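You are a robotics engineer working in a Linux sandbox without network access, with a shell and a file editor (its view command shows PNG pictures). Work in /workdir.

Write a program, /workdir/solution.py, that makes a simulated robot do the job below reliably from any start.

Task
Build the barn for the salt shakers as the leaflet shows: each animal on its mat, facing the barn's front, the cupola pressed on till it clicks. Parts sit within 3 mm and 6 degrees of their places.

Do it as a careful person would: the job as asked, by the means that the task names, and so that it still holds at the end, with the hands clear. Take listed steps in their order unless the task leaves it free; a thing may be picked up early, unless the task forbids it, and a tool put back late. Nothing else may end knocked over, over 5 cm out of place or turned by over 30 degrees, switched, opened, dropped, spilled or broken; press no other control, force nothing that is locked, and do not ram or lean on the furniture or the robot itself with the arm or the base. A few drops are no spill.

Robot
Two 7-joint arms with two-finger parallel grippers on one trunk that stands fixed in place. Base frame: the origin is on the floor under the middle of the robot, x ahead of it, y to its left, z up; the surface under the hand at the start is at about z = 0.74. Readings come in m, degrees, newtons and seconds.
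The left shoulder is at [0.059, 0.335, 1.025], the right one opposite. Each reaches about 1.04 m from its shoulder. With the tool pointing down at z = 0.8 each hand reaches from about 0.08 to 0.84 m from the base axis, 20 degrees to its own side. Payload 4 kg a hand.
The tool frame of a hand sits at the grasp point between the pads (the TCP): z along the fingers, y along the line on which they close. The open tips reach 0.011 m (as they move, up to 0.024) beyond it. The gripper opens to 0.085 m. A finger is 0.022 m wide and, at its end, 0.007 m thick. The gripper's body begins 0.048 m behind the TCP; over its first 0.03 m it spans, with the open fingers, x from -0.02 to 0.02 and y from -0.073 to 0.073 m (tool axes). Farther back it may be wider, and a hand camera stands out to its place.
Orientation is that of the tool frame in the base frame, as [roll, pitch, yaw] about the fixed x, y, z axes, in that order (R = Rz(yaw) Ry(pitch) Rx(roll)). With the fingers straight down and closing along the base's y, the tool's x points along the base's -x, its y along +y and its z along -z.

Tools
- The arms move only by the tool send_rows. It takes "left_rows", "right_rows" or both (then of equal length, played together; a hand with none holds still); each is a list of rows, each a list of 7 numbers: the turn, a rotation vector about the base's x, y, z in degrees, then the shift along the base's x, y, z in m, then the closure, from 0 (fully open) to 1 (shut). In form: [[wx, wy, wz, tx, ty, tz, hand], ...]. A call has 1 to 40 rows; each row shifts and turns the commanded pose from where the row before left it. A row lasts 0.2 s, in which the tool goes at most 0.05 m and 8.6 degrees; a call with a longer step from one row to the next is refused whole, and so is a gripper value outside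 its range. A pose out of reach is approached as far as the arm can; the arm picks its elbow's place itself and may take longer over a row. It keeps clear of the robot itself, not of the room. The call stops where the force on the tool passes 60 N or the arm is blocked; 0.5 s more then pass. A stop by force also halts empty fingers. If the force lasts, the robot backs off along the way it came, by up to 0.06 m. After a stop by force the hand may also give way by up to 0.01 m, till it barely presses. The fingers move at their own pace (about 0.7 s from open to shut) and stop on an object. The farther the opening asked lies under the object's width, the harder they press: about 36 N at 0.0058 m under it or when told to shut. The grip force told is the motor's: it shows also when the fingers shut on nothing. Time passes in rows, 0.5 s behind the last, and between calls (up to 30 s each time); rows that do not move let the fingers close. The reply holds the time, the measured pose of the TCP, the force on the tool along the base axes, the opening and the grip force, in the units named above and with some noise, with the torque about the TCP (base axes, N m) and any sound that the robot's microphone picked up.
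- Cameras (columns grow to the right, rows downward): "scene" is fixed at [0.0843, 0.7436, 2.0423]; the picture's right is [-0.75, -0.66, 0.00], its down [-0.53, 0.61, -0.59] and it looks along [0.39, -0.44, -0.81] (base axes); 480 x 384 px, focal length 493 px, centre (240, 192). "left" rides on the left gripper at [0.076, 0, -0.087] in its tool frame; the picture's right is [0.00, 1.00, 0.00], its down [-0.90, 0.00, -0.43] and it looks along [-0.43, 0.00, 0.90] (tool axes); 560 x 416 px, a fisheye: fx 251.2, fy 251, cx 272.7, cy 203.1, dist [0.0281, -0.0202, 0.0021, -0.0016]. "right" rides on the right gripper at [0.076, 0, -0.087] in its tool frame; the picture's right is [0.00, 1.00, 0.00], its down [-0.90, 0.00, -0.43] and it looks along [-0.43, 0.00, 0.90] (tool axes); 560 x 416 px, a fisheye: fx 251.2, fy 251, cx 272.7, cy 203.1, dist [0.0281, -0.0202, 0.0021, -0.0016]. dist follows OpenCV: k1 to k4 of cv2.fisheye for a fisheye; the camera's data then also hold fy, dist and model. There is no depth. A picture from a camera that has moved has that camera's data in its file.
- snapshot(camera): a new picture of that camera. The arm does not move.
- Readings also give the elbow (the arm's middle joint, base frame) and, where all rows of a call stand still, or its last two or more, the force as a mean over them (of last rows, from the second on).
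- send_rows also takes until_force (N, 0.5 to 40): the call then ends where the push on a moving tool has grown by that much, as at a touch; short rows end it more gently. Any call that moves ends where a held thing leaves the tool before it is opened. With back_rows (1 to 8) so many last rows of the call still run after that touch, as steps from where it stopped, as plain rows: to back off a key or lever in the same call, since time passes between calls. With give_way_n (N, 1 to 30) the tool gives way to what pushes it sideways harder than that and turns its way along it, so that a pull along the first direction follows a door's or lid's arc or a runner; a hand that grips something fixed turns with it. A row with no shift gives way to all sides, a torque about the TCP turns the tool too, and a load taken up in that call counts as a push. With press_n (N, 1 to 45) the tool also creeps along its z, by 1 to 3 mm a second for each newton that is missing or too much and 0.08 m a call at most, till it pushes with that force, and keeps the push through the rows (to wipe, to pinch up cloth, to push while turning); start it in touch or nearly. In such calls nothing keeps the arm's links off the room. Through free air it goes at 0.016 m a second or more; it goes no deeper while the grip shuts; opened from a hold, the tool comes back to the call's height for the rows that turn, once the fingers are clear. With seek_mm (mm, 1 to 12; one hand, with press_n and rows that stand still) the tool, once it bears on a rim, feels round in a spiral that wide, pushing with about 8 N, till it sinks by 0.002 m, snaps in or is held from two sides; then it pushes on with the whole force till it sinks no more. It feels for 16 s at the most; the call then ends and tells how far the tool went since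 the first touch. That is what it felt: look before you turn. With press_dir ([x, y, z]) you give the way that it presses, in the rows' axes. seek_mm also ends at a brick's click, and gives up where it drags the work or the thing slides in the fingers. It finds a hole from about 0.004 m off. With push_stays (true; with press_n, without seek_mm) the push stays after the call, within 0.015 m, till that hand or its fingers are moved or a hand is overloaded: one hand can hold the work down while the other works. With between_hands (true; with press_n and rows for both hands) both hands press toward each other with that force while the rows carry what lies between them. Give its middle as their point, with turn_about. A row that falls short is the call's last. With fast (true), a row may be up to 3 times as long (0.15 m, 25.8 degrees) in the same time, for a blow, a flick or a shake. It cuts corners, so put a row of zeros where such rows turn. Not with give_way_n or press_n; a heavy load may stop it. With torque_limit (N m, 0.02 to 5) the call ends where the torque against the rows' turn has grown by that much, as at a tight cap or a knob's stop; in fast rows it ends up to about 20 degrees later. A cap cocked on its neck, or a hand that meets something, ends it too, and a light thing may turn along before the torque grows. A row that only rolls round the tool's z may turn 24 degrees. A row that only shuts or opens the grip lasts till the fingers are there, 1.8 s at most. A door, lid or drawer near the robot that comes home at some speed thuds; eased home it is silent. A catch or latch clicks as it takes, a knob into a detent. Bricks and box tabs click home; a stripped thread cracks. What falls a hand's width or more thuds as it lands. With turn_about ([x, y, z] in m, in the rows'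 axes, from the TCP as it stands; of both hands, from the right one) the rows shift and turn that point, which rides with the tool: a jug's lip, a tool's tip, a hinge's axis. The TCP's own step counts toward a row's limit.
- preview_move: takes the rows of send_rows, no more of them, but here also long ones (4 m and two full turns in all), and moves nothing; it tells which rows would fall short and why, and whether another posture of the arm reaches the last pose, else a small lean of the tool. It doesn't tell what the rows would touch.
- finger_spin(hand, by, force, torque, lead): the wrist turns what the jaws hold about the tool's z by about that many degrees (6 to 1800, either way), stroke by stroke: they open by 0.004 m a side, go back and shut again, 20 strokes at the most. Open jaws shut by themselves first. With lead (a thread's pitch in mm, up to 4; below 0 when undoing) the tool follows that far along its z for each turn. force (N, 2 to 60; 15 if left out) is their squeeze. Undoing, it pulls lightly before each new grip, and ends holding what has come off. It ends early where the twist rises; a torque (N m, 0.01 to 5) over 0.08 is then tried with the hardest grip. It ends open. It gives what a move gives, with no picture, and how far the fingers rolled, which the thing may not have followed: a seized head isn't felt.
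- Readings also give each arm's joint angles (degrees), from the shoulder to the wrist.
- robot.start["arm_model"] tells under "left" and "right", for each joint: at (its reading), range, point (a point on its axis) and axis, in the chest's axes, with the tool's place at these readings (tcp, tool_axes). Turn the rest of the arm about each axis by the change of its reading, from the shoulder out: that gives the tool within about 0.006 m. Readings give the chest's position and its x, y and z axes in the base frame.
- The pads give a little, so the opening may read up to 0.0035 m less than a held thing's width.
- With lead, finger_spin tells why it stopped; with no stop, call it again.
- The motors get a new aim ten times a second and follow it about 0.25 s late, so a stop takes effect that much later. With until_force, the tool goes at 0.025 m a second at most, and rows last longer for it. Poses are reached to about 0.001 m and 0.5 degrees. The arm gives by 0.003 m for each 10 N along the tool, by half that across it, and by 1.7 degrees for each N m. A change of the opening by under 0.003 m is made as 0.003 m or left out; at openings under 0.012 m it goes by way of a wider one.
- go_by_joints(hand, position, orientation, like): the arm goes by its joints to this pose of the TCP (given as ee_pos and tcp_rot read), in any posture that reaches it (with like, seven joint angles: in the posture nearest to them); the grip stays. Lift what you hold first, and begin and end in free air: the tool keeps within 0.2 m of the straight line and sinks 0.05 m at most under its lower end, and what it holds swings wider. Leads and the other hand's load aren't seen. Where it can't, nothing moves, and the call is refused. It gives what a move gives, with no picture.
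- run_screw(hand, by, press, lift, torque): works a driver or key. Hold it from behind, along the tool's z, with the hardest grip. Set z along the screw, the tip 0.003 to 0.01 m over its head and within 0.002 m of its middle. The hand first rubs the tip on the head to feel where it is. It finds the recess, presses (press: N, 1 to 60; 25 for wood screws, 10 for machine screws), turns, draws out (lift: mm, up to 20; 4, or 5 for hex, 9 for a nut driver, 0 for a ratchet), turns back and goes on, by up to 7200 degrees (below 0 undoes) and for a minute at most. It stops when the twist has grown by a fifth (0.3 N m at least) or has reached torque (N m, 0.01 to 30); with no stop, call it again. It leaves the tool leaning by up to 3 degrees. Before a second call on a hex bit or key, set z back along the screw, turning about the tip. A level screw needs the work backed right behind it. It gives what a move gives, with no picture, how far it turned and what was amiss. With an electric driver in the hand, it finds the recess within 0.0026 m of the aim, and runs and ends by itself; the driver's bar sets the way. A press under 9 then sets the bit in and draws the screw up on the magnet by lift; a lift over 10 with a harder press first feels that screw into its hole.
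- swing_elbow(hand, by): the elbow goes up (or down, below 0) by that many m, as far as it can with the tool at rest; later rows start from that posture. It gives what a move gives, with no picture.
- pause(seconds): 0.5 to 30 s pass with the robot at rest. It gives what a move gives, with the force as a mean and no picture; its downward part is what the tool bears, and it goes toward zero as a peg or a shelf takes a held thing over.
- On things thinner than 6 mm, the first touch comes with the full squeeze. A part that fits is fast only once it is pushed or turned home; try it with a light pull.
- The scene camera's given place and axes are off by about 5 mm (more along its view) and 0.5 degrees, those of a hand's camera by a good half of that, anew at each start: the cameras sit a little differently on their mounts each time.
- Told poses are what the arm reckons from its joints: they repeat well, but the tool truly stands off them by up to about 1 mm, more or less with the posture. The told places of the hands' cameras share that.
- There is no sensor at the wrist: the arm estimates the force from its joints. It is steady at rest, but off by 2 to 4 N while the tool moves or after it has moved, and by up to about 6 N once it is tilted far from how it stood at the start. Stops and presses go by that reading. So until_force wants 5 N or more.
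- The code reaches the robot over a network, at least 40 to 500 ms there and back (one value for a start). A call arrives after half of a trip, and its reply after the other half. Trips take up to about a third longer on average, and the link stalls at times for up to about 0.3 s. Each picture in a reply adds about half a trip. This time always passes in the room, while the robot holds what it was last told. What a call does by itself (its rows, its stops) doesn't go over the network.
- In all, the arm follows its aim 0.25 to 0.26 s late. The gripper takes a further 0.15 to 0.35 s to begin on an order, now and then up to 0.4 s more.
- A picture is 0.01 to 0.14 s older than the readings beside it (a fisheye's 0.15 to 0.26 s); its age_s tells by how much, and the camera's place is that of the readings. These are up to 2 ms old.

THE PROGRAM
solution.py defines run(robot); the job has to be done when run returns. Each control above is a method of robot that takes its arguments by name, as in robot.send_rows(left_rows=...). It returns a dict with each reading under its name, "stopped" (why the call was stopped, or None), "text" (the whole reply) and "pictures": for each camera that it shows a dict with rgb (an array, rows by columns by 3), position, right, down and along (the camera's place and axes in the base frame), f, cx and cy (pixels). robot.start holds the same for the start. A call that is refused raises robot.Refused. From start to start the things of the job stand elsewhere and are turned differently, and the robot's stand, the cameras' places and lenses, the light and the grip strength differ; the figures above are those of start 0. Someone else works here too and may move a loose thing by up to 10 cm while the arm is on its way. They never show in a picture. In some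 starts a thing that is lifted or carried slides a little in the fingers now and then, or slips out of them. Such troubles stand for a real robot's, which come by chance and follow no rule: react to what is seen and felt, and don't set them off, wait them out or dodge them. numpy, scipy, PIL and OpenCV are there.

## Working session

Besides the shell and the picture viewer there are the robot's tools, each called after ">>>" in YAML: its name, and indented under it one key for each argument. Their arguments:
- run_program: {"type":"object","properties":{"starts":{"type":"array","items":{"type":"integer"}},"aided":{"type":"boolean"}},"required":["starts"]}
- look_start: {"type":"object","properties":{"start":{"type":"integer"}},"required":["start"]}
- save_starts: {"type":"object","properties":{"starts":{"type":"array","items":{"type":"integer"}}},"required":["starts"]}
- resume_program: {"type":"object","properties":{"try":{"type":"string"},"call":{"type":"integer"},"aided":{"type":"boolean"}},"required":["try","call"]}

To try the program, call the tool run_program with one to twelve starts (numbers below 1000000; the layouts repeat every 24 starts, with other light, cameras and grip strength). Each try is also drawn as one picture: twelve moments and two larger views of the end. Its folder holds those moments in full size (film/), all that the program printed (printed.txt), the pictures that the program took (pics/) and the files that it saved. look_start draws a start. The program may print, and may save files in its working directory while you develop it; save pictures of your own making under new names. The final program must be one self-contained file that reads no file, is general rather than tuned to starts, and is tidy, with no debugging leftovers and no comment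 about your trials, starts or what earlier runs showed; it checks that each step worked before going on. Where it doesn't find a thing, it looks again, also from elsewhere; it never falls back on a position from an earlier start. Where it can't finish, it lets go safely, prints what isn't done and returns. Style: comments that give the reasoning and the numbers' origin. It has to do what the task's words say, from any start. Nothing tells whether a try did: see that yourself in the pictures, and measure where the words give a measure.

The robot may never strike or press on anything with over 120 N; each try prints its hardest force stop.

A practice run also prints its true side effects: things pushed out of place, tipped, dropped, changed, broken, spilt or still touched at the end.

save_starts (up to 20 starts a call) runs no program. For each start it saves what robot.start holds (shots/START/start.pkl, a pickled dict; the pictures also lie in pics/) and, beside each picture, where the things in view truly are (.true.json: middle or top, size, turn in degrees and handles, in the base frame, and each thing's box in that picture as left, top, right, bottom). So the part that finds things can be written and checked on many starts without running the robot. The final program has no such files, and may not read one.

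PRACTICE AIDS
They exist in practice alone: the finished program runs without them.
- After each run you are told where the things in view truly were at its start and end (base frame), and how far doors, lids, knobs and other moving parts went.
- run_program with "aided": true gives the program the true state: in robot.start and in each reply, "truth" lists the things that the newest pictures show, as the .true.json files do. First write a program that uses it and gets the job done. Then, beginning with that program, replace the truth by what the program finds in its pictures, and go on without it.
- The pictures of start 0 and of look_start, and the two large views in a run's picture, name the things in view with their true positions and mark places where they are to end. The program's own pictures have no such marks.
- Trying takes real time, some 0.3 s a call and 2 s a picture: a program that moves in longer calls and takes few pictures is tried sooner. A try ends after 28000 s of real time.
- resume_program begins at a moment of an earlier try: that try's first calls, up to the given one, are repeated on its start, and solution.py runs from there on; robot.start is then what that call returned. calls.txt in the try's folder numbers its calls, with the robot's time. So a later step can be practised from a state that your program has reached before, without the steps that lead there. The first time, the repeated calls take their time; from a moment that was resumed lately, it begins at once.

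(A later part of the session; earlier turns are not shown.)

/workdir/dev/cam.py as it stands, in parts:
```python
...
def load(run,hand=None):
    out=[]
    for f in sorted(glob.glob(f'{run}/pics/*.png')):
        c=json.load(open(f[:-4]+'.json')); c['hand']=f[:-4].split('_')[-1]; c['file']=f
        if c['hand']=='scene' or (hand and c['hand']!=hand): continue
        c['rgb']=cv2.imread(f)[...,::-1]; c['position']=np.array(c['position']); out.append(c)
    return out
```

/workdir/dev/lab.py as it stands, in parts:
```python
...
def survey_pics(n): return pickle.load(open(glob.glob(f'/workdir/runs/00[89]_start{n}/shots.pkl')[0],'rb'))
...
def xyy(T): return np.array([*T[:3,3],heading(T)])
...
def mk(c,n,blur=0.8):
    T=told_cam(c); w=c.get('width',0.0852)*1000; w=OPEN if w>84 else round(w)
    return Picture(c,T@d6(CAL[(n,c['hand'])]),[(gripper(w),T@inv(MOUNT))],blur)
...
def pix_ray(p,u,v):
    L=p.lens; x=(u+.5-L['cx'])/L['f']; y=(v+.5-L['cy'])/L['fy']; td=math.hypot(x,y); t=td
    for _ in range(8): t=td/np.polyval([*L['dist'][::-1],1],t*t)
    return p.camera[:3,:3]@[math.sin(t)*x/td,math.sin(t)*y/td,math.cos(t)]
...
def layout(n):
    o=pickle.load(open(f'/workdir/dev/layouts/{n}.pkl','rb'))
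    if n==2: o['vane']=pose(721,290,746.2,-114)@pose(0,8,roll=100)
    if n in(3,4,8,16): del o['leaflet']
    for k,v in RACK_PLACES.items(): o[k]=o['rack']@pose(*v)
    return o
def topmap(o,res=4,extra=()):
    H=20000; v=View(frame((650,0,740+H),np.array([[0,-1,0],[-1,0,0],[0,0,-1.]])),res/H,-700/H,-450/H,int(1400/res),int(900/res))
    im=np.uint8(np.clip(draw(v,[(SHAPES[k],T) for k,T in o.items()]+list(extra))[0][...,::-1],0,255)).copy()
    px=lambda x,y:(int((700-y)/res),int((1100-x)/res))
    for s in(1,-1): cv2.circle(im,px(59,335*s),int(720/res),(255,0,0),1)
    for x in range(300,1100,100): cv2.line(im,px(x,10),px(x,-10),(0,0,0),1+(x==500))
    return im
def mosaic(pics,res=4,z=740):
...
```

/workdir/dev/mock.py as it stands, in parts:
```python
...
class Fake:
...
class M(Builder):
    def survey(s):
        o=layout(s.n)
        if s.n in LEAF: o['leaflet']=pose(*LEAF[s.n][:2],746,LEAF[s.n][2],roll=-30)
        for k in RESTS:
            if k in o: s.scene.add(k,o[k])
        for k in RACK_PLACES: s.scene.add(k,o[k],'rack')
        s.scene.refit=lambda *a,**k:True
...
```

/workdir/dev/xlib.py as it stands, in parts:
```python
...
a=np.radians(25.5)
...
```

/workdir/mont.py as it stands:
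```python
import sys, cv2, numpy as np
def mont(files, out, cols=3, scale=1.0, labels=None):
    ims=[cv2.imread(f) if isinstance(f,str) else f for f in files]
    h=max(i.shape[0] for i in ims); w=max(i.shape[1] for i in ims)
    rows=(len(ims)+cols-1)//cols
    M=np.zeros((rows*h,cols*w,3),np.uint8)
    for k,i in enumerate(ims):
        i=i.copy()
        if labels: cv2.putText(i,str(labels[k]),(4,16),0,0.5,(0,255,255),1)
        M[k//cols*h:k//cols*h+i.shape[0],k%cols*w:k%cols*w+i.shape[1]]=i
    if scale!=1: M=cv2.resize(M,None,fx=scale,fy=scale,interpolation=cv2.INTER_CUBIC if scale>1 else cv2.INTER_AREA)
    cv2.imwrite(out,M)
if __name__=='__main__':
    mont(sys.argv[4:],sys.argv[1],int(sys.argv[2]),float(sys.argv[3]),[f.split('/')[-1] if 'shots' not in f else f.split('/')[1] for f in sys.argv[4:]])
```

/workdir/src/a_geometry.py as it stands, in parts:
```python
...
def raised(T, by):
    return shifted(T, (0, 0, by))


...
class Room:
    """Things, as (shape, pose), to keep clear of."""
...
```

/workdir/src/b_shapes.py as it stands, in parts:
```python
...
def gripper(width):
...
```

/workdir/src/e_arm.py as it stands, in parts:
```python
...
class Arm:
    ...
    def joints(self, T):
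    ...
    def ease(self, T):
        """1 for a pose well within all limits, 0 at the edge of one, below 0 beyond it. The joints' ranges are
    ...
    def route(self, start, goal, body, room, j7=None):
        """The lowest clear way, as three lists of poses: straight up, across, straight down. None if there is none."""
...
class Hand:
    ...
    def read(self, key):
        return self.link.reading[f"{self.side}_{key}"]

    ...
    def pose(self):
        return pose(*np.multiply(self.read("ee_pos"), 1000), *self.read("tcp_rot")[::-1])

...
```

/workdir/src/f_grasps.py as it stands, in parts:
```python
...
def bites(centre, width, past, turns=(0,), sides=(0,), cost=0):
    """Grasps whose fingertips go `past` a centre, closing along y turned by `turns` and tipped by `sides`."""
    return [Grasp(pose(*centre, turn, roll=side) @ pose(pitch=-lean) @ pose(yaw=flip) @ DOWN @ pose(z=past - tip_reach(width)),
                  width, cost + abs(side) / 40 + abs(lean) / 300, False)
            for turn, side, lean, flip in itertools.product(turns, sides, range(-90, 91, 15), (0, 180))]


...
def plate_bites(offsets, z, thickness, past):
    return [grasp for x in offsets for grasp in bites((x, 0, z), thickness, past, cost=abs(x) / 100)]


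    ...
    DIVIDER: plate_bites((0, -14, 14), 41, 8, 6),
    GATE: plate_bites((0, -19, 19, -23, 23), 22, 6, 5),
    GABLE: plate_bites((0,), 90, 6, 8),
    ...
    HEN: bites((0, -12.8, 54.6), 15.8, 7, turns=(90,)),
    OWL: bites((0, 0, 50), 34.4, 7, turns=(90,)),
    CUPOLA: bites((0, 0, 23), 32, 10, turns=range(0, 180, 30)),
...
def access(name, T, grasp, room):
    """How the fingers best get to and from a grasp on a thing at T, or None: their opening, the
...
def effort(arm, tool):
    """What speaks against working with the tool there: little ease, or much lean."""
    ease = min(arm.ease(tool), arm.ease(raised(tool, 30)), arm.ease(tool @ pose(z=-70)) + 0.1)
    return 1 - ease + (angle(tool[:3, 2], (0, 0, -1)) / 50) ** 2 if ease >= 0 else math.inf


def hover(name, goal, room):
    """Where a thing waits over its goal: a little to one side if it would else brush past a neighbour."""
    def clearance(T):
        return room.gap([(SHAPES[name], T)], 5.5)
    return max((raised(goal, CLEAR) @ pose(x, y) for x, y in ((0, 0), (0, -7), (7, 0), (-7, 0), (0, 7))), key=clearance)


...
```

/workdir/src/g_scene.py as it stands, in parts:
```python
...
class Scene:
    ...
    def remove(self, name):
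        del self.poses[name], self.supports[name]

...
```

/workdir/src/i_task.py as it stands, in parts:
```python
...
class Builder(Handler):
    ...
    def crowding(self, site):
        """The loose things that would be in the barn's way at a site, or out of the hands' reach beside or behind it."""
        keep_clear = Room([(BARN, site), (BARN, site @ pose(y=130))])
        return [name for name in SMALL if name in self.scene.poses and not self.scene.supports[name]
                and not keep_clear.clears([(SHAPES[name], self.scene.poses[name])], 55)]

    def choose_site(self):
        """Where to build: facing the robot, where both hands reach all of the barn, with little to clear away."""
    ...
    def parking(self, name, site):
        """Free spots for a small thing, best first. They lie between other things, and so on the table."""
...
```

```bash
cd /workdir && cat dev/lab.py; cat t.py; ls runs; ls start0/pics
```

```text
"dev helpers on top of the src pieces"
import glob,pickle,json,sys,time,os
os.environ.setdefault('OMP_NUM_THREADS','1'); os.environ.setdefault('OPENBLAS_NUM_THREADS','1')
sys.path.insert(0,'/workdir')
for _f in sorted(glob.glob('/workdir/src/*.py')): exec(compile(open(_f).read(),_f,'exec'))
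from mont import mont
np.set_printoptions(precision=2,suppress=True,linewidth=200)
def told_cam(c):
    R=np.array([c['right'],c['down'],c['along']]).T; U,_,V=np.linalg.svd(R)
    return frame(np.array(c['position'])*1000,U@V)
def d6(d): return frame(d[:3],spin(np.array(d[3:6],float)))
def to6(T): return np.r_[T[:3,3],Rotation.from_matrix(T[:3,:3]).as_rotvec(degrees=True)]
def survey_pics(n): return pickle.load(open(glob.glob(f'/workdir/runs/00[89]_start{n}/shots.pkl')[0],'rb'))
def shots(r): return pickle.load(open(f'/workdir/runs/{r}/shots.pkl','rb'))
def xyy(T): return np.array([*T[:3,3],heading(T)])
def view_of(pic,target,half,n):
    o=pic.camera[:3,3]; d=norm(target-o); p=2*half/d/n
    return View(aimed(o,np.array(target,float)),p,-p*(n-1)/2,-p*(n-1)/2,n,n)
def outline(view,things):
    col,near,own=draw(view,things)
    l=np.log(col+10); e=np.zeros(near.shape,bool)
    e[:,1:]|=(np.abs(l[:,1:]-l[:,:-1]).max(2)>0.07)|(np.abs(near[:,1:]-near[:,:-1])>0.02*near[:,1:]); e[1:]|=(np.abs(l[1:]-l[:-1]).max(2)>0.07)|(np.abs(near[1:]-near[:-1])>0.02*near[1:])
    return e,col
def overlay(pic,things,target,half,n=300,gamma=0.8,view=None,both=False,alpha=0.6):
    v=view or view_of(pic,target,half,n); rgb,_=v.take(pic); im=np.clip(255*(np.maximum(rgb,0)/255)**gamma,0,255)
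    e,col=outline(v,things+pic.riders); raw=im.copy(); im[e]=im[e]*(1-alpha)+alpha*np.array([0,255,255])
    if both: im=np.vstack([raw,np.clip(255*(col/255)**gamma,0,255),im]) if both==2 else np.vstack([raw,im])
    return np.uint8(im[...,::-1])
def shape_fit(build,p0,sig,views,iters=6,times=2,verbose=True,step=None,blur=1.15,freeze=None):
    """build(p,k) -> (things, others, picture) for view k. views: list of View. sig: prior sd per parameter"""
    p=np.array(p0,float); sig=np.array(sig,float); free=np.flatnonzero(sig)
    step=np.minimum(sig*0.3,np.where(sig>=8,2.0,0.3)) if step is None else np.array(step,float)
    def rend(p,k,full=False):
        th,ot,pic,v=build(p,k,views[k]); col,near,own=draw(v.finer(times),th+ot)
        e=edges(cv2.resize(col,(v.width,v.height),interpolation=cv2.INTER_AREA),blur)
        if not full: return e
        own=cv2.resize(own,(v.width,v.height),interpolation=cv2.INTER_NEAREST_EXACT); near=cv2.resize(near,(v.width,v.height),interpolation=cv2.INTER_NEAREST_EXACT)
        mine=(own>=0)&(own<len(th)); rgb,inside=v.take(pic); sp=cv2.dilate(near*mine,np.ones((7,7),np.uint8))
        return e,edges(rgb,0.8),(sp>0)&~grown(~inside|((near*~mine>1.04*sp)&(sp>0)),3)
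    for it in range(iters):
        H=np.zeros((len(free),)*2); g=np.zeros(len(free)); S=np.zeros(3)
        for k in range(len(views)):
            e,s,m=rend(p,k,True); B=lambda a:cv2.GaussianBlur(a,(0,0),2.5)
            es,ee,ss=B((e*s).sum(2)),B((e*e).sum(2)),B((s*s).sum(2))
            gain=np.clip(es/(ee+0.02),0,1.3); w=1/(0.1+np.maximum(ss-gain*es,0)); m&=ee>0.05
            gw=(gain*np.sqrt(w))[m][:,None]; r=((s-gain[...,None]*e)[m]*np.sqrt(w[m])[:,None]).ravel()
            S+=[(e*s)[m].sum(),(e*e)[m].sum(),(s*s)[m].sum()]
            J=np.zeros((len(free),len(r)),np.float32)
            for j,i in enumerate(free):
                if freeze and freeze(i,k): continue
                a=p.copy(); a[i]+=step[i]; b=p.copy(); b[i]-=step[i]
                J[j]=((rend(a,k)-rend(b,k))[m]*gw).ravel()/(2*step[i])
            H+=J@J.T; g+=J@r
        H=H/60+np.diag(1/sig[free]**2); g=g/60-(p-p0)[free]/sig[free]**2
        d=np.linalg.solve(H,g); d=np.clip(d*1.2,-4*step[free],4*step[free]); p[free]+=d
        if verbose: print(it,'score %.3f'%(S[0]/np.sqrt(S[1]*S[2])),'max step %.2f'%np.abs(d/step[free]).max(),flush=True)
    sd=np.zeros(len(p)); sd[free]=np.sqrt(np.diag(np.linalg.inv(H)))
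    return p,sd
I4=np.eye(4); DOWN=pose(pitch=180)
CAL=pickle.load(open('/workdir/dev/calib.pkl','rb'))
CAL[(15,'right')]=np.load('/workdir/dev/c15r.npy')[:6]
def mk(c,n,blur=0.8):
    T=told_cam(c); w=c.get('width',0.0852)*1000; w=OPEN if w>84 else round(w)
    return Picture(c,T@d6(CAL[(n,c['hand'])]),[(gripper(w),T@inv(MOUNT))],blur)
def truth(S):
    o={}
    for c in S:
        for t in c.get('truth') or []:
            if t not in o.setdefault(t['name'],[]): o[t['name']].append(t)
    return o
def tpose(t,z): return pose(t['centre'][0]*1000,t['centre'][1]*1000,z,t['yaw'])
import re
class Snip:
    "source with «value» or «value|sd» marks; the snippet must set PARTS=[(shape,pose)..]"
    def __init__(s,src):
        s.bits=re.split('«(.*?)»',src); m=[b.split('|') for b in s.bits[1::2]]
        s.p=np.array([float(a[0]) for a in m]); s.sig=np.array([float(a[1]) if len(a)>1 else 2. for a in m]); s.cache={}
    def text(s,p,nd=None,marks=False):
        b=list(s.bits)
        f=lambda v:repr(float(v)) if nd is None else ('%g'%(round(v,nd)+0))
        b[1::2]=[('«%s|%g»'%(f(v),g) if marks else f(v)) for v,g in zip(p,s.sig)]
        return ''.join(b)
    def make(s,p=None):
        p=s.p if p is None else p; k=p.tobytes()
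        if k not in s.cache:
            if len(s.cache)>400: s.cache.clear()
            env=dict(globals()); exec(s.text(p),env); s.cache[k]=env['PARTS']
        return s.cache[k]
def snip_fit(sn,pics,poses,views,others=None,iters=4,times=2,blur=1.1):
    def build(p,k,v): return [(s,poses[k]@q) for s,q in sn.make(p)],(others[k] if others else [])+pics[k].riders,pics[k],v
    sn.p,sd=shape_fit(build,sn.p,sn.sig,views,iters=iters,times=times,blur=blur); return sd
def auto_view(pic,parts,T,c=1): return Match(pic,[(s,T@q) for s,q in parts],[],c).view
def colours(pics,things_k,views):
    "median seen colour for each drawn colour, relative to the table/ref"
    acc={}
    for p,th,v in zip(pics,things_k,views):
        col,near,own=draw(v,th+p.riders); flat=draw(v,[(Shape(*s.solids,shaded=False),T) for s,T in th]+p.riders)[0]; rgb,ins=v.take(p)
        key=(flat@[65536,256,1]).astype(int)
        for k in np.unique(key):
            m=cv2.erode(np.uint8((key==k)&ins),np.ones((2,2),np.uint8))>0
            if m.sum()>3: acc.setdefault(k,[]).append(rgb[m]/(col[m]/flat[m]))
    return {(k>>16,(k>>8)&255,k&255):np.median(np.concatenate(v),0) for k,v in acc.items()}
def model_fit(name,pics,T0,rounds=2,freedom=(30,30,1,.5,.5,30),iters=2,times=1,others=None,joint=False,show=None):
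    sn=Snip(open(f'/workdir/dev/s_{name}.txt').read())
    for r in range(rounds):
        if joint: poses=[fit(sn.make(),T0,pics,others or [],freedom=freedom).pose]*len(pics)
        else: poses=[fit(sn.make(),T0,[p],others or [],freedom=freedom).pose for p in pics]
        views=[auto_view(p,sn.make(),T) for p,T in zip(pics,poses)]
        sd=snip_fit(sn,pics,poses,views,others=[others]*len(pics) if others else None,iters=iters,times=times)
    print(sn.text(sn.p,1)); print(sd); print(np.mean([xyy(T) for T in poses],0),np.std([xyy(T) for T in poses],0))
    open(f'/workdir/dev/s_{name}.out','w').write(sn.text(sn.p,2,True))
    th=[[(s,T@q) for s,q in sn.make()]+(others or []) for T in poses]
    c=colours(pics,th,views)
    for k,v in c.items(): print(tuple(map(int,k)),v.round())
    return sn,poses,th
def pix_ray(p,u,v):
    L=p.lens; x=(u+.5-L['cx'])/L['f']; y=(v+.5-L['cy'])/L['fy']; td=math.hypot(x,y); t=td
    for _ in range(8): t=td/np.polyval([*L['dist'][::-1],1],t*t)
    return p.camera[:3,:3]@[math.sin(t)*x/td,math.sin(t)*y/td,math.cos(t)]
def triang(obs):
    A=np.zeros((3,3)); b=np.zeros(3)
    for p,u,v in obs: d=pix_ray(p,u,v); P=np.eye(3)-np.outer(d,d); A+=P; b+=P@p.camera[:3,3]
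    return np.linalg.solve(A,b)
def planar(p,T,w,h,res=0.25,step=10):
    "picture of the x-z plane of T"
    u=(np.arange(int(w/res))+.5)*res-w/2; v=h-(np.arange(int(h/res))+.5)*res
    P=np.dstack(np.broadcast_arrays(u[None],0*u[None],v[:,None])); U,V,ins=p.pixels(apply(inv(p.camera)@T,P))
    im=np.uint8(np.clip(255*(np.maximum(cv2.remap(p.rgb,U,V,cv2.INTER_CUBIC),0)/255)**.8,0,255))[...,::-1].copy()
    for x in range(-int(w/2/step)*step,int(w/2)+1,step):
        for z in range(0,h,step): cv2.drawMarker(im,(int((x+w/2)/res),int((h-z)/res)),(255,255,0),cv2.MARKER_CROSS,5 if x%50 or z%50 else 13,1)
    return im
def layout(n):
    o=pickle.load(open(f'/workdir/dev/layouts/{n}.pkl','rb'))
    if n==2: o['vane']=pose(721,290,746.2,-114)@pose(0,8,roll=100)
    if n in(3,4,8,16): del o['leaflet']
    for k,v in RACK_PLACES.items(): o[k]=o['rack']@pose(*v)
    return o
def topmap(o,res=4,extra=()):
    H=20000; v=View(frame((650,0,740+H),np.array([[0,-1,0],[-1,0,0],[0,0,-1.]])),res/H,-700/H,-450/H,int(1400/res),int(900/res))
    im=np.uint8(np.clip(draw(v,[(SHAPES[k],T) for k,T in o.items()]+list(extra))[0][...,::-1],0,255)).copy()
    px=lambda x,y:(int((700-y)/res),int((1100-x)/res))
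    for s in(1,-1): cv2.circle(im,px(59,335*s),int(720/res),(255,0,0),1)
    for x in range(300,1100,100): cv2.line(im,px(x,10),px(x,-10),(0,0,0),1+(x==500))
    return im
def mosaic(pics,res=4,z=740):
    X,Y=np.meshgrid(1250-res*np.arange(int(1150/res)),850-res*np.arange(int(1700/res)),indexing='ij'); P=np.dstack([X,Y,0*X+z]); out=np.zeros((*X.shape,3),np.float32); best=np.full(X.shape,1e9)
    for p in pics:
        L=apply(inv(p.camera),P); u,v,ins=p.pixels(L); d=np.linalg.norm(L,axis=2)+400*((v>225)&(abs(u-273)>40)|(v>330)); m=ins&(d<best)
        out[m]=cv2.remap(p.rgb,u,v,cv2.INTER_LINEAR)[m]; best[m]=d[m]
    im=np.uint8(np.clip(out[...,::-1],0,255)).copy()
    for x in range(200,1300,100):
        for y in range(-800,900,100): cv2.circle(im,(int((850-y)/res),int((1250-x)/res)),1+(x==500 or y==0),(255,255,0),-1)
    return im
__name__='x'
exec(open('dev/mock.py').read())
def table(name,at,before,bl,leans=(-45,-30,-15,0,15,30,45)):
    B=pose(550,0,760,-90); sc=Scene(); sc.add('base',B)
    for n,s,a,y in STEPS:
        if n==name: break
        sc.add(n,B@pose(*a,y[0]),s)
    room=sc.room(); G=B@pose(*at)
    for c,w,past,turn in bl:
      print(name,c,w,past,turn)
      for side in (-32,-24,-16,-8,0,8,16,24,32):
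        gs=bites(c,w,past,(turn,),(side,)); row=[]
        for l in leans:
            k=(l+90)//15*2; a=[access(name,G,gs[k+f],room) for f in (0,1)]
            own=Room([(SHAPES[name],G)]).gap([(gripper(round(w+4)),G@gs[k].tool)],3)
            row.append('%4.1f/%4.1f(%4.1f)'%(*[x.margin if x else 0 for x in a],own))
        print('  side',side,*row)
table('cow',(-STALL,MAT_Y,0),0,[((0,3,30.2),25.8,6,90),((0,5,30.2),25.8,4,90),((0,-16.5,46.9),20.8,5,90)])
table('rabbit',(STALL,MAT_Y,0),0,[((0,-14.3,35.6),20.6,6,90),((0,-7,62),18.4,6,90)])
002_start1
004_start0
005_start15
006_start15
007_start15
007_start39
008_start0
008_start1
008_start10
008_start11
008_start2
008_start3
008_start4
008_start5
008_start6
008_start7
008_start8
008_start9
009_start12
009_start13
009_start14
009_start15
009_start16
009_start17
009_start18
009_start19
009_start20
009_start21
009_start22
009_start23
000_left.json
000_left.png
000_right.json
000_right.png
000_scene.json
000_scene.png
```

View /workdir/start0/pics/000_scene.png

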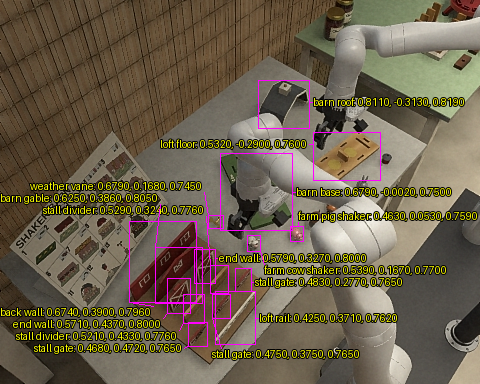

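```bash
cd /workdir && cat > t.py <<'E'
exec(open('dev/lab.py').read())
ims=[]
for n in range(24):
    im=topmap(layout(n),res=5); cv2.putText(im,str(n),(3,15),0,.5,(0,0,0),1); ims.append(im)
cv2.imwrite('v/a.png',np.vstack([np.hstack(ims[i:i+6]) for i in range(0,24,6)]))
E
python t.py; ls runs/008_start0 runs/008_start0/pics; cat runs/008_start0/calls.txt | head -20
```

```text
runs/008_start0:
calls.txt
film
film.png
pics
printed.txt
shots.pkl
solution.py

runs/008_start0/pics:
000_left.json
000_left.png
000_right.json
000_right.png
000_scene.json
000_scene.png
003_left.json
003_left.png
004_right.json
004_right.png
007_right.json
007_right.png
010_right.json
010_right.png
012_right.json
012_right.png
016_left.json
016_left.png
019_left.json
019_left.png
021_left.json
021_left.png
024_left.json
024_left.png
1 1.9 s send_rows
2 4.6 s send_rows
3 4.9 s snapshot
4 5.3 s snapshot
5 8.1 s send_rows
6 8.5 s snapshot
7 11.8 s send_rows
8 12.2 s snapshot
9 15.0 s send_rows
10 15.3 s snapshot
11 18.2 s send_rows
12 20.8 s send_rows
13 21.1 s snapshot
14 24.1 s send_rows
15 24.4 s snapshot
16 27.6 s send_rows
17 27.9 s snapshot
18 30.1 s send_rows
19 30.4 s snapshot
```

View /workdir/v/a.png

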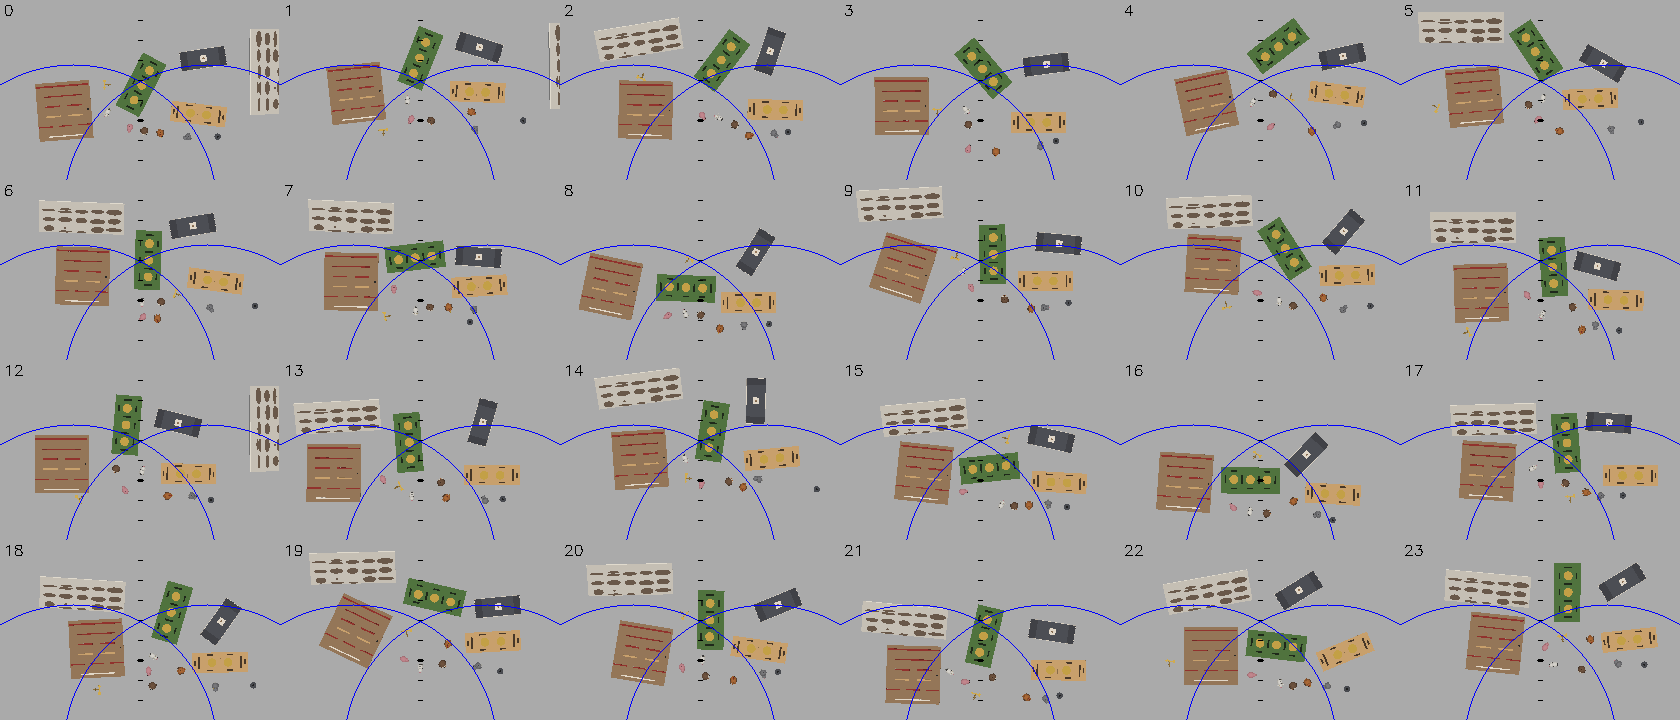

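```bash
cd /workdir && cat > t.py <<'E'
__name__='x'
exec(open('dev/mock.py').read())
def table(name,at,bl,leans=(-45,-30,-15,0,15,30,45),sides=(0,)):
    B=pose(550,0,760,-90); sc=Scene(); sc.add('base',B)
    for n,s,a,y in STEPS:
        if n==name: break
        sc.add(n,B@pose(*a,y[0]),s)
    room=sc.room(); G=B@pose(*at)
    for c,w,past,turn in bl:
      print(name,c,w,past,turn)
      for side in sides:
        gs=bites(c,w,past,(turn,),(side,)); row=[]
        for l in leans:
            k=(l+90)//15*2; a=[access(name,G,gs[k+f],room) for f in (0,1)]
            own=Room([(SHAPES[name],G)]).gap([(gripper(round(w+4)),G@gs[k].tool)],3)
            row.append('%4.1f/%4.1f(%4.1f)'%(*[x.margin if x else 0 for x in a],own))
        print('  side',side,*row)
table('owl',(LOFT_MAT,MAT_Y,LOFT_Z),[((0,0,50),34.4,7,90),((0,0,50),34.4,4,90),((0,0,50),35,2,90)])
o=layout(15); print(xyy(o['owl']))
sc=Scene()
for k,T in o.items(): sc.add(k,T)
for k in ('cow','pig','rabbit','hen'): sc.remove(k)
print([ (lambda a: a and round(a.margin,1))(access('owl',o['owl'],g,sc.room(['owl']))) for g in GRASPS[OWL]])
E
python t.py
```

```text
owl (0, 0, 50) 34.4 7 90
  side 0  0.0/ 0.0(-0.3)  0.0/ 0.0(-0.2)  0.0/ 0.0( 0.2)  0.0/ 0.0( 0.5)  0.0/ 0.0( 0.5)  0.0/ 0.0( 0.3)  0.0/ 0.0(-0.1)
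owl (0, 0, 50) 34.4 4 90
  side 0  0.0/ 0.0( 0.1)  0.0/ 0.0( 0.5)  2.2/ 2.2( 1.1)  7.8/ 7.8( 1.5)  7.8/ 7.8( 1.6)  7.8/ 7.8( 1.3)  0.0/ 0.0( 0.7)
owl (0, 0, 50) 35 2 90
  side 0  0.0/ 0.0( 0.9)  0.0/ 0.0( 1.4)  2.4/ 2.4( 1.9)  8.0/ 8.0( 2.4)  8.0/ 8.0( 2.3)  8.0/ 8.0( 2.2)  8.0/ 8.0( 1.6)
[ 372.44 -169.19  740.    -84.28]
[None, None, None, None, None, None, None, None, None, None, None, None, None, None, None, None, None, None, None, None, None, None, None, None, None, None]
```

```bash
cd /workdir && python - <<'E'
import re
p='src/f_grasps.py'; s=open(p).read()
s=s.replace("    OWL: bites((0, 0, 50), 34.4, 7, turns=(90,)),","    OWL: bites((0, 2.5, 27.4), 40.4, 5, turns=(90,)) + bites((0, 0, 50), 34.7, 3, turns=(90, 60, 120), cost=0.5),")
s=s.replace("    GATE: plate_bites((0, -19, 19, -23, 23), 22, 6, 5),","    GATE: plate_bites((0, -19, 19, -23, 23), 22, 6, 5) + [g for y in (-4, -7) for g in bites((0, y, 17), 67.6, 6, turns=(90,))],")
open(p,'w').write(s)
E
(python dev/mock.py -v 15 > v/m0.txt 2>&1 &  python dev/mock.py -v 4 > v/m1.txt 2>&1; wait); cat v/m0.txt v/m1.txt
```

```text
pig            r tip[-0.  2. 16.] lean  0/ 0 side  0 ease 1.0/1.0 margin 3.8/8.0 to [380.  40. 740. -84.] 0.4s
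vane           r tip[ 0. -2. 21.] lean  0/ 0 side -0 ease 1.0/1.0 margin 8.0/8.0 to [ 620. -240.  746.   96.] 0.4s
back wall      l tip[-0.  0. 68.] lean  0/ 0 side  0 ease 1.0/1.0 margin 7.0/8.0 to [606. -40. 760. -84.] 0.4s
right end wall l tip[-16.   0.  72.] lean 15/15 side  0 ease 1.0/1.0 margin 8.0/8.0 to [ 578. -169.  760.    6.] 0.1s
left end wall  l tip[ 0.  0. 72.] lean  0/ 0 side  0 ease 1.0/1.0 margin 8.0/8.0 to [552.  79. 760.   6.] 0.1s
cow            l tip[ -0. -16.  42.] lean 18/18 side -18 ease 1.0/1.0 margin 8.0/8.0 to [556.  38. 760. -84.] 0.5s
pig            l tip[ 0.  2. 16.] lean  0/ 0 side  0 ease 1.0/1.0 margin 8.0/8.0 to [565. -45. 760. -84.] 0.1s
rabbit         r tip[ 1. -7. 54.] lean  7/ 7 side  7 ease 1.0/1.0 margin 7.9/5.5 to [ 573. -127.  760.  -84.] 0.2s
right divider  l tip[-14.   0.  35.] lean  0/ 0 side  0 ease 1.0/1.0 margin 8.0/5.9 to [ 569.  -86.  760. -174.] 0.2s
left divider   l tip[-14.   0.  35.] lean  0/ 0 side  0 ease 1.0/1.0 margin 8.0/6.2 to [ 560.   -3.  760. -174.] 0.2s
right gate     r tip[ 0. -5. 11.] lean 15/15 side  0 ease 0.7/0.6 margin 8.0/5.2 to [ 530. -132.  760.  -84.] 0.8s
middle gate    l tip[-23.   0.  17.] lean  0/ 0 side  0 ease 1.0/1.0 margin 8.0/3.7 to [521. -49. 760. -84.] 0.4s
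left gate      l tip[23.  0. 17.] lean  0/ 0 side  0 ease 1.0/1.0 margin 8.0/2.6 to [512.  34. 760. -84.] 0.2s
loft           r tip[ 0.  0. 10.] lean  0/ 0 side  0 ease 1.0/1.0 margin 8.0/8.0 to [565. -45. 859.  96.] 0.1s
gable          l tip[ 2.  0. 82.] lean 15/15 side  0 ease 1.0/1.0 margin 8.0/8.0 to [603. -41. 859. -84.] 0.1s
hen            r tip[ -0. -13.  48.] lean  0/ 0 side  0 ease 1.0/1.0 margin 8.0/8.0 to [561.  -5. 859. -84.] 0.2s
owl            r tip[-0. -0. 47.] lean  0/ 0 side  0 ease 1.0/1.0 margin 8.0/8.0 to [569. -84. 859. -84.] 0.6s
rail           l tip[-16.   0.   9.] lean  0/ 0 side  0 ease 1.0/1.0 margin 8.0/3.5 to [527. -49. 859. -84.] 0.4s
roof           r tip[ -0.  -2. 126.] lean 15/15 side  0 ease 1.0/1.0 margin 8.0/8.0 to [565. -45. 859.  96.] 0.2s
cupola         r tip[ 3.  0. 13.] lean 15/15 side  0 ease 1.0/1.0 margin 8.0/8.0 to [565. -45. 999. -44.] 0.1s
15 FAIL vane: no grasp takes the vane to its place base [560. -45. 760. -84.] moves 20 oneview 0 sim 851s calls 268 pics 100 cpu 19s
cow            r tip[ 0.  5. 25.] lean  0/ 0 side  0 ease 1.0/1.0 margin 8.0/8.0 to [ 440. -160.  740.   10.] 0.4s
4 FAIL pig: no grasp takes the pig to its place base [872. -88. 760. 127.] moves 1 oneview 0 sim 44s calls 15 pics 5 cpu 2s
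```

```bash
cd /workdir && cat > t.py <<'E'
__name__='x'
exec(open('dev/mock.py').read())
B=pose(560,-45,760,-84); sc=Scene(); sc.add('base',B)
for n,s,a,y in STEPS[:-1]: sc.add(n,B@pose(*a,y[0]),s)
room=sc.room()
for g in GRASPS[VANE][:8]:
    print('grasp z in vane',g.tool[:3,2].round(2),'cam side',g.tool[:3,0].round(2))
    for h in('left','right'):
        a=Arm(h); row=[]
        for yaw in range(0,360,30):
            G=B@pose(*STEPS[-1][2],yaw); acc=access('vane',G,g,room)
            row.append('%4.1f/%3.1f'%(a.ease(G@g.tool),acc.margin if acc else 0))
        print('  ',h[0],*row)
print(np.array(Arm('right').joints(B@pose(*STEPS[-1][2],90)@GRASPS[VANE][4].tool)))
E
python t.py
```

```text
grasp z in vane [ 0.   -0.98  0.17] cam side [-0.    0.17  0.98]
   l -1.0/8.0 -1.0/8.0  0.4/8.0  0.6/8.0 -0.7/8.0 -1.1/8.0 -0.3/8.0  0.3/8.0 -1.0/8.0 -1.0/8.0 -1.0/8.0 -1.0/8.0
   r -1.0/8.0 -1.0/8.0 -1.0/8.0 -1.0/8.0 -0.2/8.0 -0.2/8.0 -1.2/8.0 -1.4/8.0  0.1/8.0  0.9/8.0 -1.2/8.0 -1.0/8.0
grasp z in vane [ 0.   -0.98  0.17] cam side [-0.   -0.17 -0.98]
   l -1.0/8.0 -1.0/8.0  0.4/0.0  0.6/0.0 -0.7/0.0 -1.0/8.0  0.4/8.0  0.3/8.0 -1.0/0.0 -1.0/0.0 -1.0/0.0 -1.0/8.0
   r -1.0/8.0 -1.0/8.0 -1.0/0.0 -1.0/0.0 -0.2/0.0  1.0/8.0 -0.2/8.0 -1.4/8.0  0.4/0.0  0.9/0.0 -1.2/0.0 -1.0/8.0
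grasp z in vane [ 0.   -1.   -0.03] cam side [-0.   -0.03  1.  ]
   l -1.0/8.0 -1.0/8.0  1.0/8.0  0.9/8.0 -0.7/8.0 -1.0/8.0 -0.0/8.0  0.3/8.0 -1.0/8.0 -1.0/8.0 -1.0/8.0 -1.0/8.0
   r -1.0/8.0 -1.0/8.0 -1.0/8.0 -1.0/8.0  0.3/8.0  0.1/8.0 -0.8/8.0 -1.4/8.0  0.4/8.0  1.0/8.0 -0.8/8.0 -1.0/8.0
grasp z in vane [ 0.   -1.   -0.03] cam side [-0.    0.03 -1.  ]
   l -1.0/8.0 -1.0/8.0  1.0/7.2  0.9/8.0 -0.7/7.2 -0.9/8.0  0.3/8.0  0.3/8.0 -1.0/7.2 -1.0/8.0 -1.0/7.2 -1.0/8.0
   r -1.0/8.0 -1.0/8.0 -1.0/7.2 -1.0/8.0  0.3/7.2  0.9/8.0 -0.2/8.0 -1.4/8.0  0.5/7.2  1.0/8.0 -0.8/7.2 -1.0/8.0
grasp z in vane [ 0.   -0.97 -0.24] cam side [-0.   -0.24  0.97]
   l -1.0/8.0 -1.0/8.0  1.0/8.0  1.0/8.0 -0.4/8.0 -0.8/8.0  0.5/8.0  0.3/8.0 -1.0/8.0 -1.0/8.0 -1.0/8.0 -1.0/8.0
   r -1.0/8.0 -1.0/8.0 -1.0/8.0 -1.0/8.0  0.6/8.0  0.6/8.0 -0.3/8.0 -1.3/8.0  0.8/8.0  1.0/8.0 -0.5/8.0 -1.0/8.0
grasp z in vane [ 0.   -0.97 -0.24] cam side [-0.    0.24 -0.97]
   l -1.0/8.0 -1.0/8.0  1.0/8.0  1.0/8.0 -0.4/8.0 -0.8/8.0  0.5/8.0  0.3/8.0 -1.0/8.0 -1.0/8.0 -1.0/8.0 -1.0/8.0
   r -1.0/8.0 -1.0/8.0 -1.0/8.0 -1.0/8.0  0.6/8.0  1.0/8.0  0.1/8.0 -1.3/8.0  0.8/8.0  1.0/8.0 -0.5/8.0 -1.0/8.0
grasp z in vane [ 0.   -0.9  -0.44] cam side [-0.   -0.44  0.9 ]
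   l -1.0/8.0 -1.0/8.0  1.0/8.0  1.0/8.0  0.2/8.0 -0.2/8.0  0.9/8.0  0.5/8.0 -1.0/8.0 -1.0/8.0 -1.0/8.0 -1.0/8.0
   r -1.0/8.0 -1.0/8.0 -1.0/8.0 -1.0/8.0  0.8/8.0  1.0/8.0  0.6/8.0 -1.0/8.0  1.0/8.0  1.0/8.0 -0.2/8.0 -1.0/8.0
grasp z in vane [ 0.   -0.9  -0.44] cam side [-0.    0.44 -0.9 ]
   l -1.0/8.0 -1.0/8.0  1.0/8.0  1.0/8.0  0.2/8.0 -0.2/8.0  0.9/8.0  0.5/8.0 -1.0/8.0 -1.0/8.0 -1.0/8.0 -1.0/8.0
   r -1.0/8.0 -1.0/8.0 -1.0/8.0 -1.0/8.0  0.8/8.0  1.0/8.0  0.6/8.0 -1.0/8.0  1.0/8.0  1.0/8.0 -0.2/8.0 -1.0/8.0
[ 52.28  82.57   0.     0.01  77.45 136.61 -94.  ]
```

```bash
cd /workdir && cat > t.py <<'E'
__name__='x'
exec(open('dev/mock.py').read())
b=M(Fake(15)); o=pickle.load(open('v/end15.pkl','rb'))
for k,T in o.items(): b.scene.add(k,T)
room=b.scene.room(['vane']); S=o['vane']; print(xyy(S),S[:3,1])
for g in GRASPS[VANE][:8]:
    acc=access('vane',S,g,room)
    print(acc,[round(h.arm.ease(S@g.tool),1) for h in b.hands],[round(effort(h.arm,S@g.tool),1) for h in b.hands])
    for h in b.hands:
      for yaw in range(0,360,20):
        G=o['base']@pose(*STEPS[-1][2],yaw)
        if effort(h.arm,G@g.tool)<9 and effort(h.arm,S@g.tool)<9:
            body=functools.partial(h.body,width=g.width,load=(VANE,inv(g.tool)))
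            print('   ',h.side,yaw,access('vane',G,g,room) is not None,h.arm.route(raised(S,CLEAR)@g.tool,hover('vane',G,room)@g.tool,body,room) is not None)
E
python t.py | head -40
```

```text
[ 620.   -240.    746.2    96.02] [0.17 0.02 0.98]
None [-1, 1] [inf, 0.0]
    right 140 True True
    right 240 True True
    right 260 True True
None [-1, -0.2] [inf, inf]
Access(opening=np.float64(66.2), margin=np.float64(4.022868896152914), retreat=120) [-1, 1] [inf, 0.1]
    right 140 True False
    right 240 True False
    right 260 True False
    right 280 True False
Access(opening=np.float64(59.2), margin=np.float64(4.033099345031545), retreat=120) [-1, -0.2] [inf, inf]
Access(opening=np.float64(59.2), margin=8, retreat=70) [-1, 0.3] [inf, inf]
Access(opening=np.float64(59.2), margin=8, retreat=70) [-1, -0.2] [inf, inf]
Access(opening=np.float64(59.2), margin=8, retreat=70) [-1, -1] [inf, inf]
Access(opening=np.float64(59.2), margin=8, retreat=70) [-1, -1] [inf, inf]
```

```bash
cd /workdir && cat > t.py <<'E'
__name__='x'
exec(open('dev/mock.py').read())
b=M(Fake(4)); b.n=4; b.survey(); o=b.scene.poses
site=b.choose_site(); print(xyy(site),b.crowding(site))
for k in SMALL: print(k,xyy(o[k]))
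b.scene.poses['cow']=pose(440,-160,740,10)
print([xyy(T).round() for T in b.parking('pig',site)[::4]])
room=b.scene.room(['pig']); S=o['pig']
for g in GRASPS[PIG][6:20]:
    print(access('pig',S,g,room),[round(effort(h.arm,S@g.tool),1) for h in b.hands])
E
python t.py | head -40
```

```text
[570. -55. 760. -80.] ['cow', 'pig', 'owl', 'vane']
cow [ 595.83   36.28  740.   -115.64]
pig [467.4  -49.69 740.    42.54]
rabbit [ 479.23 -384.73  740.   -141.53]
hen [ 446.16 -256.38  740.    -89.37]
owl [631.86 -62.62 740.   -86.09]
cupola [ 487.08 -517.94  740.    -74.15]
vane [ 624.1  -152.33  746.2  -101.47]
[]
Access(opening=np.float64(50.0), margin=8, retreat=70) [inf, 1.6]
Access(opening=np.float64(50.0), margin=8, retreat=70) [inf, 0.8]
Access(opening=np.float64(50.0), margin=8, retreat=70) [inf, 0.6]
Access(opening=np.float64(50.0), margin=8, retreat=70) [inf, 0.4]
Access(opening=np.float64(50.0), margin=8, retreat=70) [0.3, 0.1]
Access(opening=np.float64(50.0), margin=8, retreat=70) [inf, 0.1]
Access(opening=np.float64(50.0), margin=8, retreat=70) [0.0, 0.0]
Access(opening=np.float64(50.0), margin=8, retreat=70) [inf, 0.0]
Access(opening=np.float64(50.0), margin=8, retreat=70) [0.1, 0.1]
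Access(opening=np.float64(50.0), margin=8, retreat=70) [inf, 0.1]
Access(opening=np.float64(50.0), margin=8, retreat=70) [inf, 0.4]
Access(opening=np.float64(50.0), margin=8, retreat=70) [inf, 0.4]
Access(opening=np.float64(50.0), margin=8, retreat=70) [inf, 0.8]
Access(opening=np.float64(50.0), margin=8, retreat=70) [inf, 0.8]
```

```bash
cd /workdir && cat > t.py <<'E'
exec(open('dev/lab.py').read())
ims=[]
for n in (4,1,19,16,3,8,9,10,2,12,22,14):
    im=mosaic([mk(c,n) for c in survey_pics(n)[:7]],res=4.2); cv2.putText(im,str(n),(3,15),0,.5,(0,255,255),1); ims.append(im)
cv2.imwrite('v/a.png',np.vstack([np.hstack(ims[i:i+4]) for i in range(0,12,4)]))
E
python t.py
```

```text
(no output)
```

View /workdir/v/a.png

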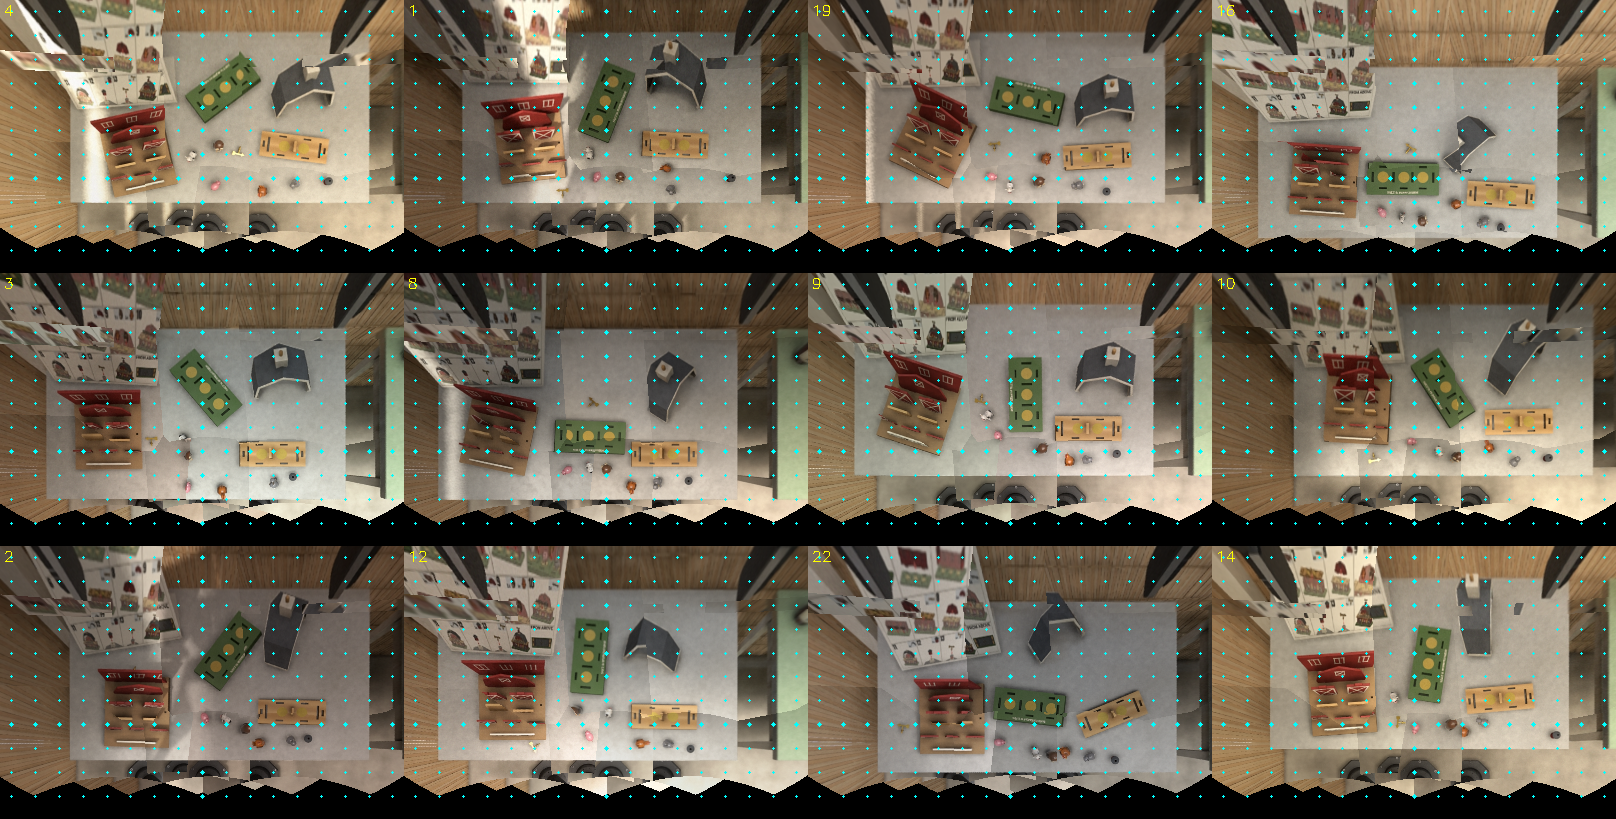

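```bash
cd /workdir && cat > t.py <<'E'
exec(open('dev/lab.py').read())
ims=[]
for n in (10,4,16):
    S=survey_pics(n); print([(c['hand'],(np.array(c['position'])*1000).round()) for c in S if c['hand']=='left'])
    L=[c for c in S if c['hand']=='left'][:3]
    ims.append(np.hstack([c['rgb'][...,::-1] for c in L]))
cv2.imwrite('v/a.png',cv2.resize(np.vstack(ims),None,fx=.8,fy=.8))
E
python t.py
```

```text
[('left', array([ 424.,  360., 1126.])), ('left', array([ 544.,  279., 1134.])), ('left', array([ 443.,  119., 1127.])), ('left', array([ 656.,  156., 1008.])), ('left', array([ 662.,  257., 1008.]))]
[('left', array([ 424.,  359., 1127.])), ('left', array([ 544.,  279., 1134.])), ('left', array([ 444.,  119., 1127.])), ('left', array([ 588.,  188., 1008.])), ('left', array([ 568.,  286., 1008.]))]
[('left', array([ 424.,  360., 1127.])), ('left', array([ 544.,  280., 1134.])), ('left', array([ 444.,  120., 1127.])), ('left', array([ 465.,  300., 1007.])), ('left', array([ 472.,  399., 1007.]))]
```

View /workdir/v/a.png

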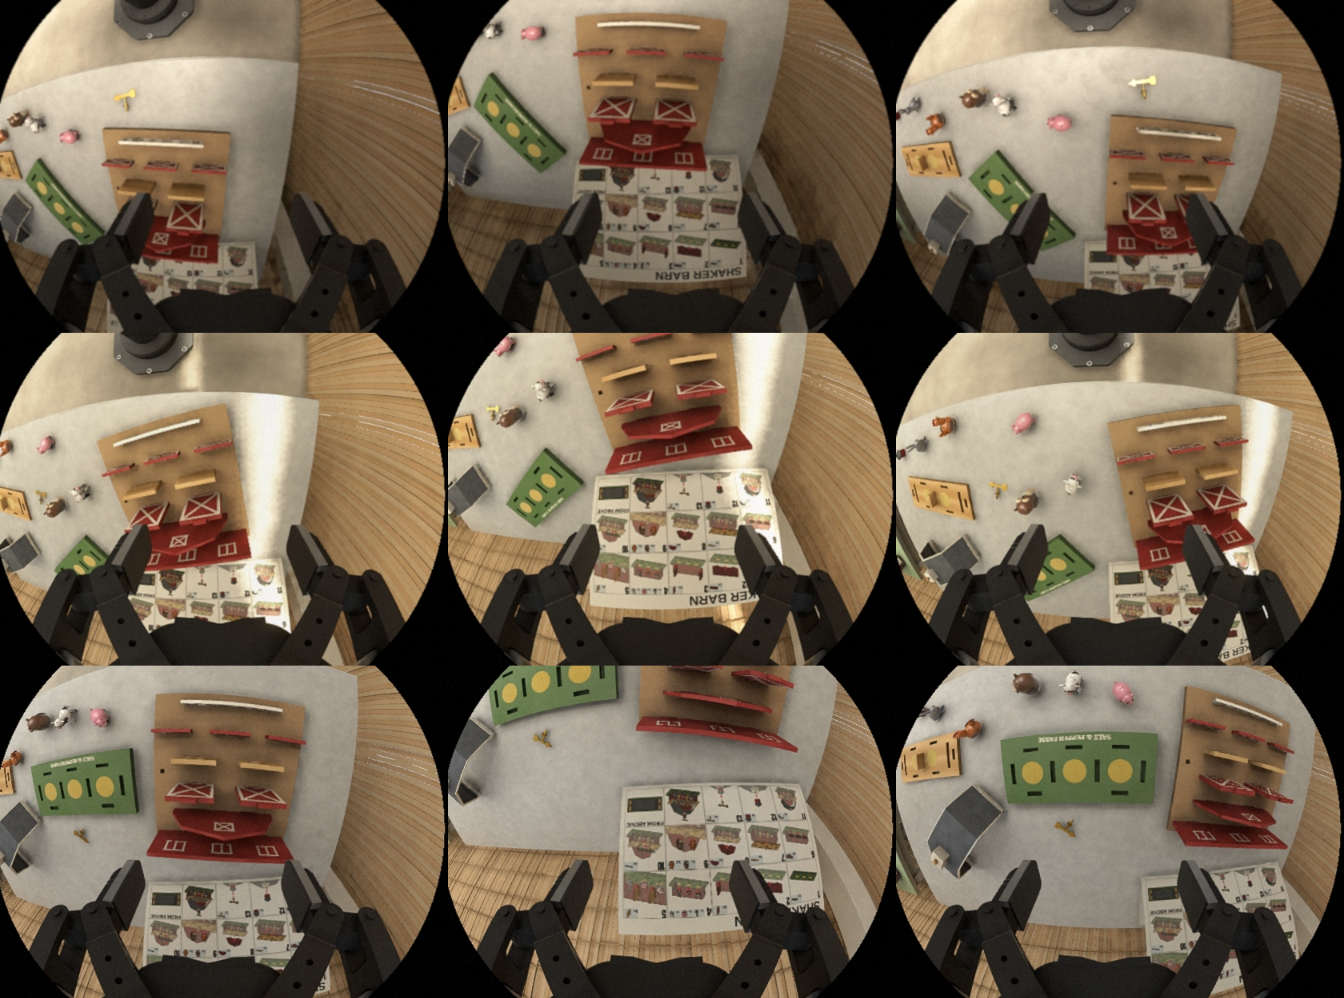

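```bash
cd /workdir && cat > t.py <<'E'
exec(open('dev/lab.py').read())
for n,k,(u,v) in ((10,2,((1232-896)/.8,45/.8)),(10,0,(298/.8,55/.8)),(4,0,(306/.8,(385-333)/.8)),(4,2,((1238-896)/.8,(380-333)/.8))):
    p=mk([c for c in survey_pics(n) if c['hand']=='left'][k],n); d=pix_ray(p,u,v); o=p.camera[:3,3]; print(n,o-d*o[2]/d[2])
for n,k,(u,v) in ((10,2,((1281-896)/.8,73/.8)),(4,2,((1292-896)/.8,(410-333)/.8))):
    p=mk([c for c in survey_pics(n) if c['hand']=='left'][k],n); d=pix_ray(p,u,v); o=p.camera[:3,3]; print(n,o-d*(o[2]-740)/d[2])
E
python t.py
```

```text
10 [223.1  813.21   0.  ]
10 [305.16 799.82   0.  ]
4 [275.49 849.09   0.  ]
4 [218.3  860.48   0.  ]
10 [400.22 504.93 740.  ]
4 [399.14 552.47 740.  ]
```

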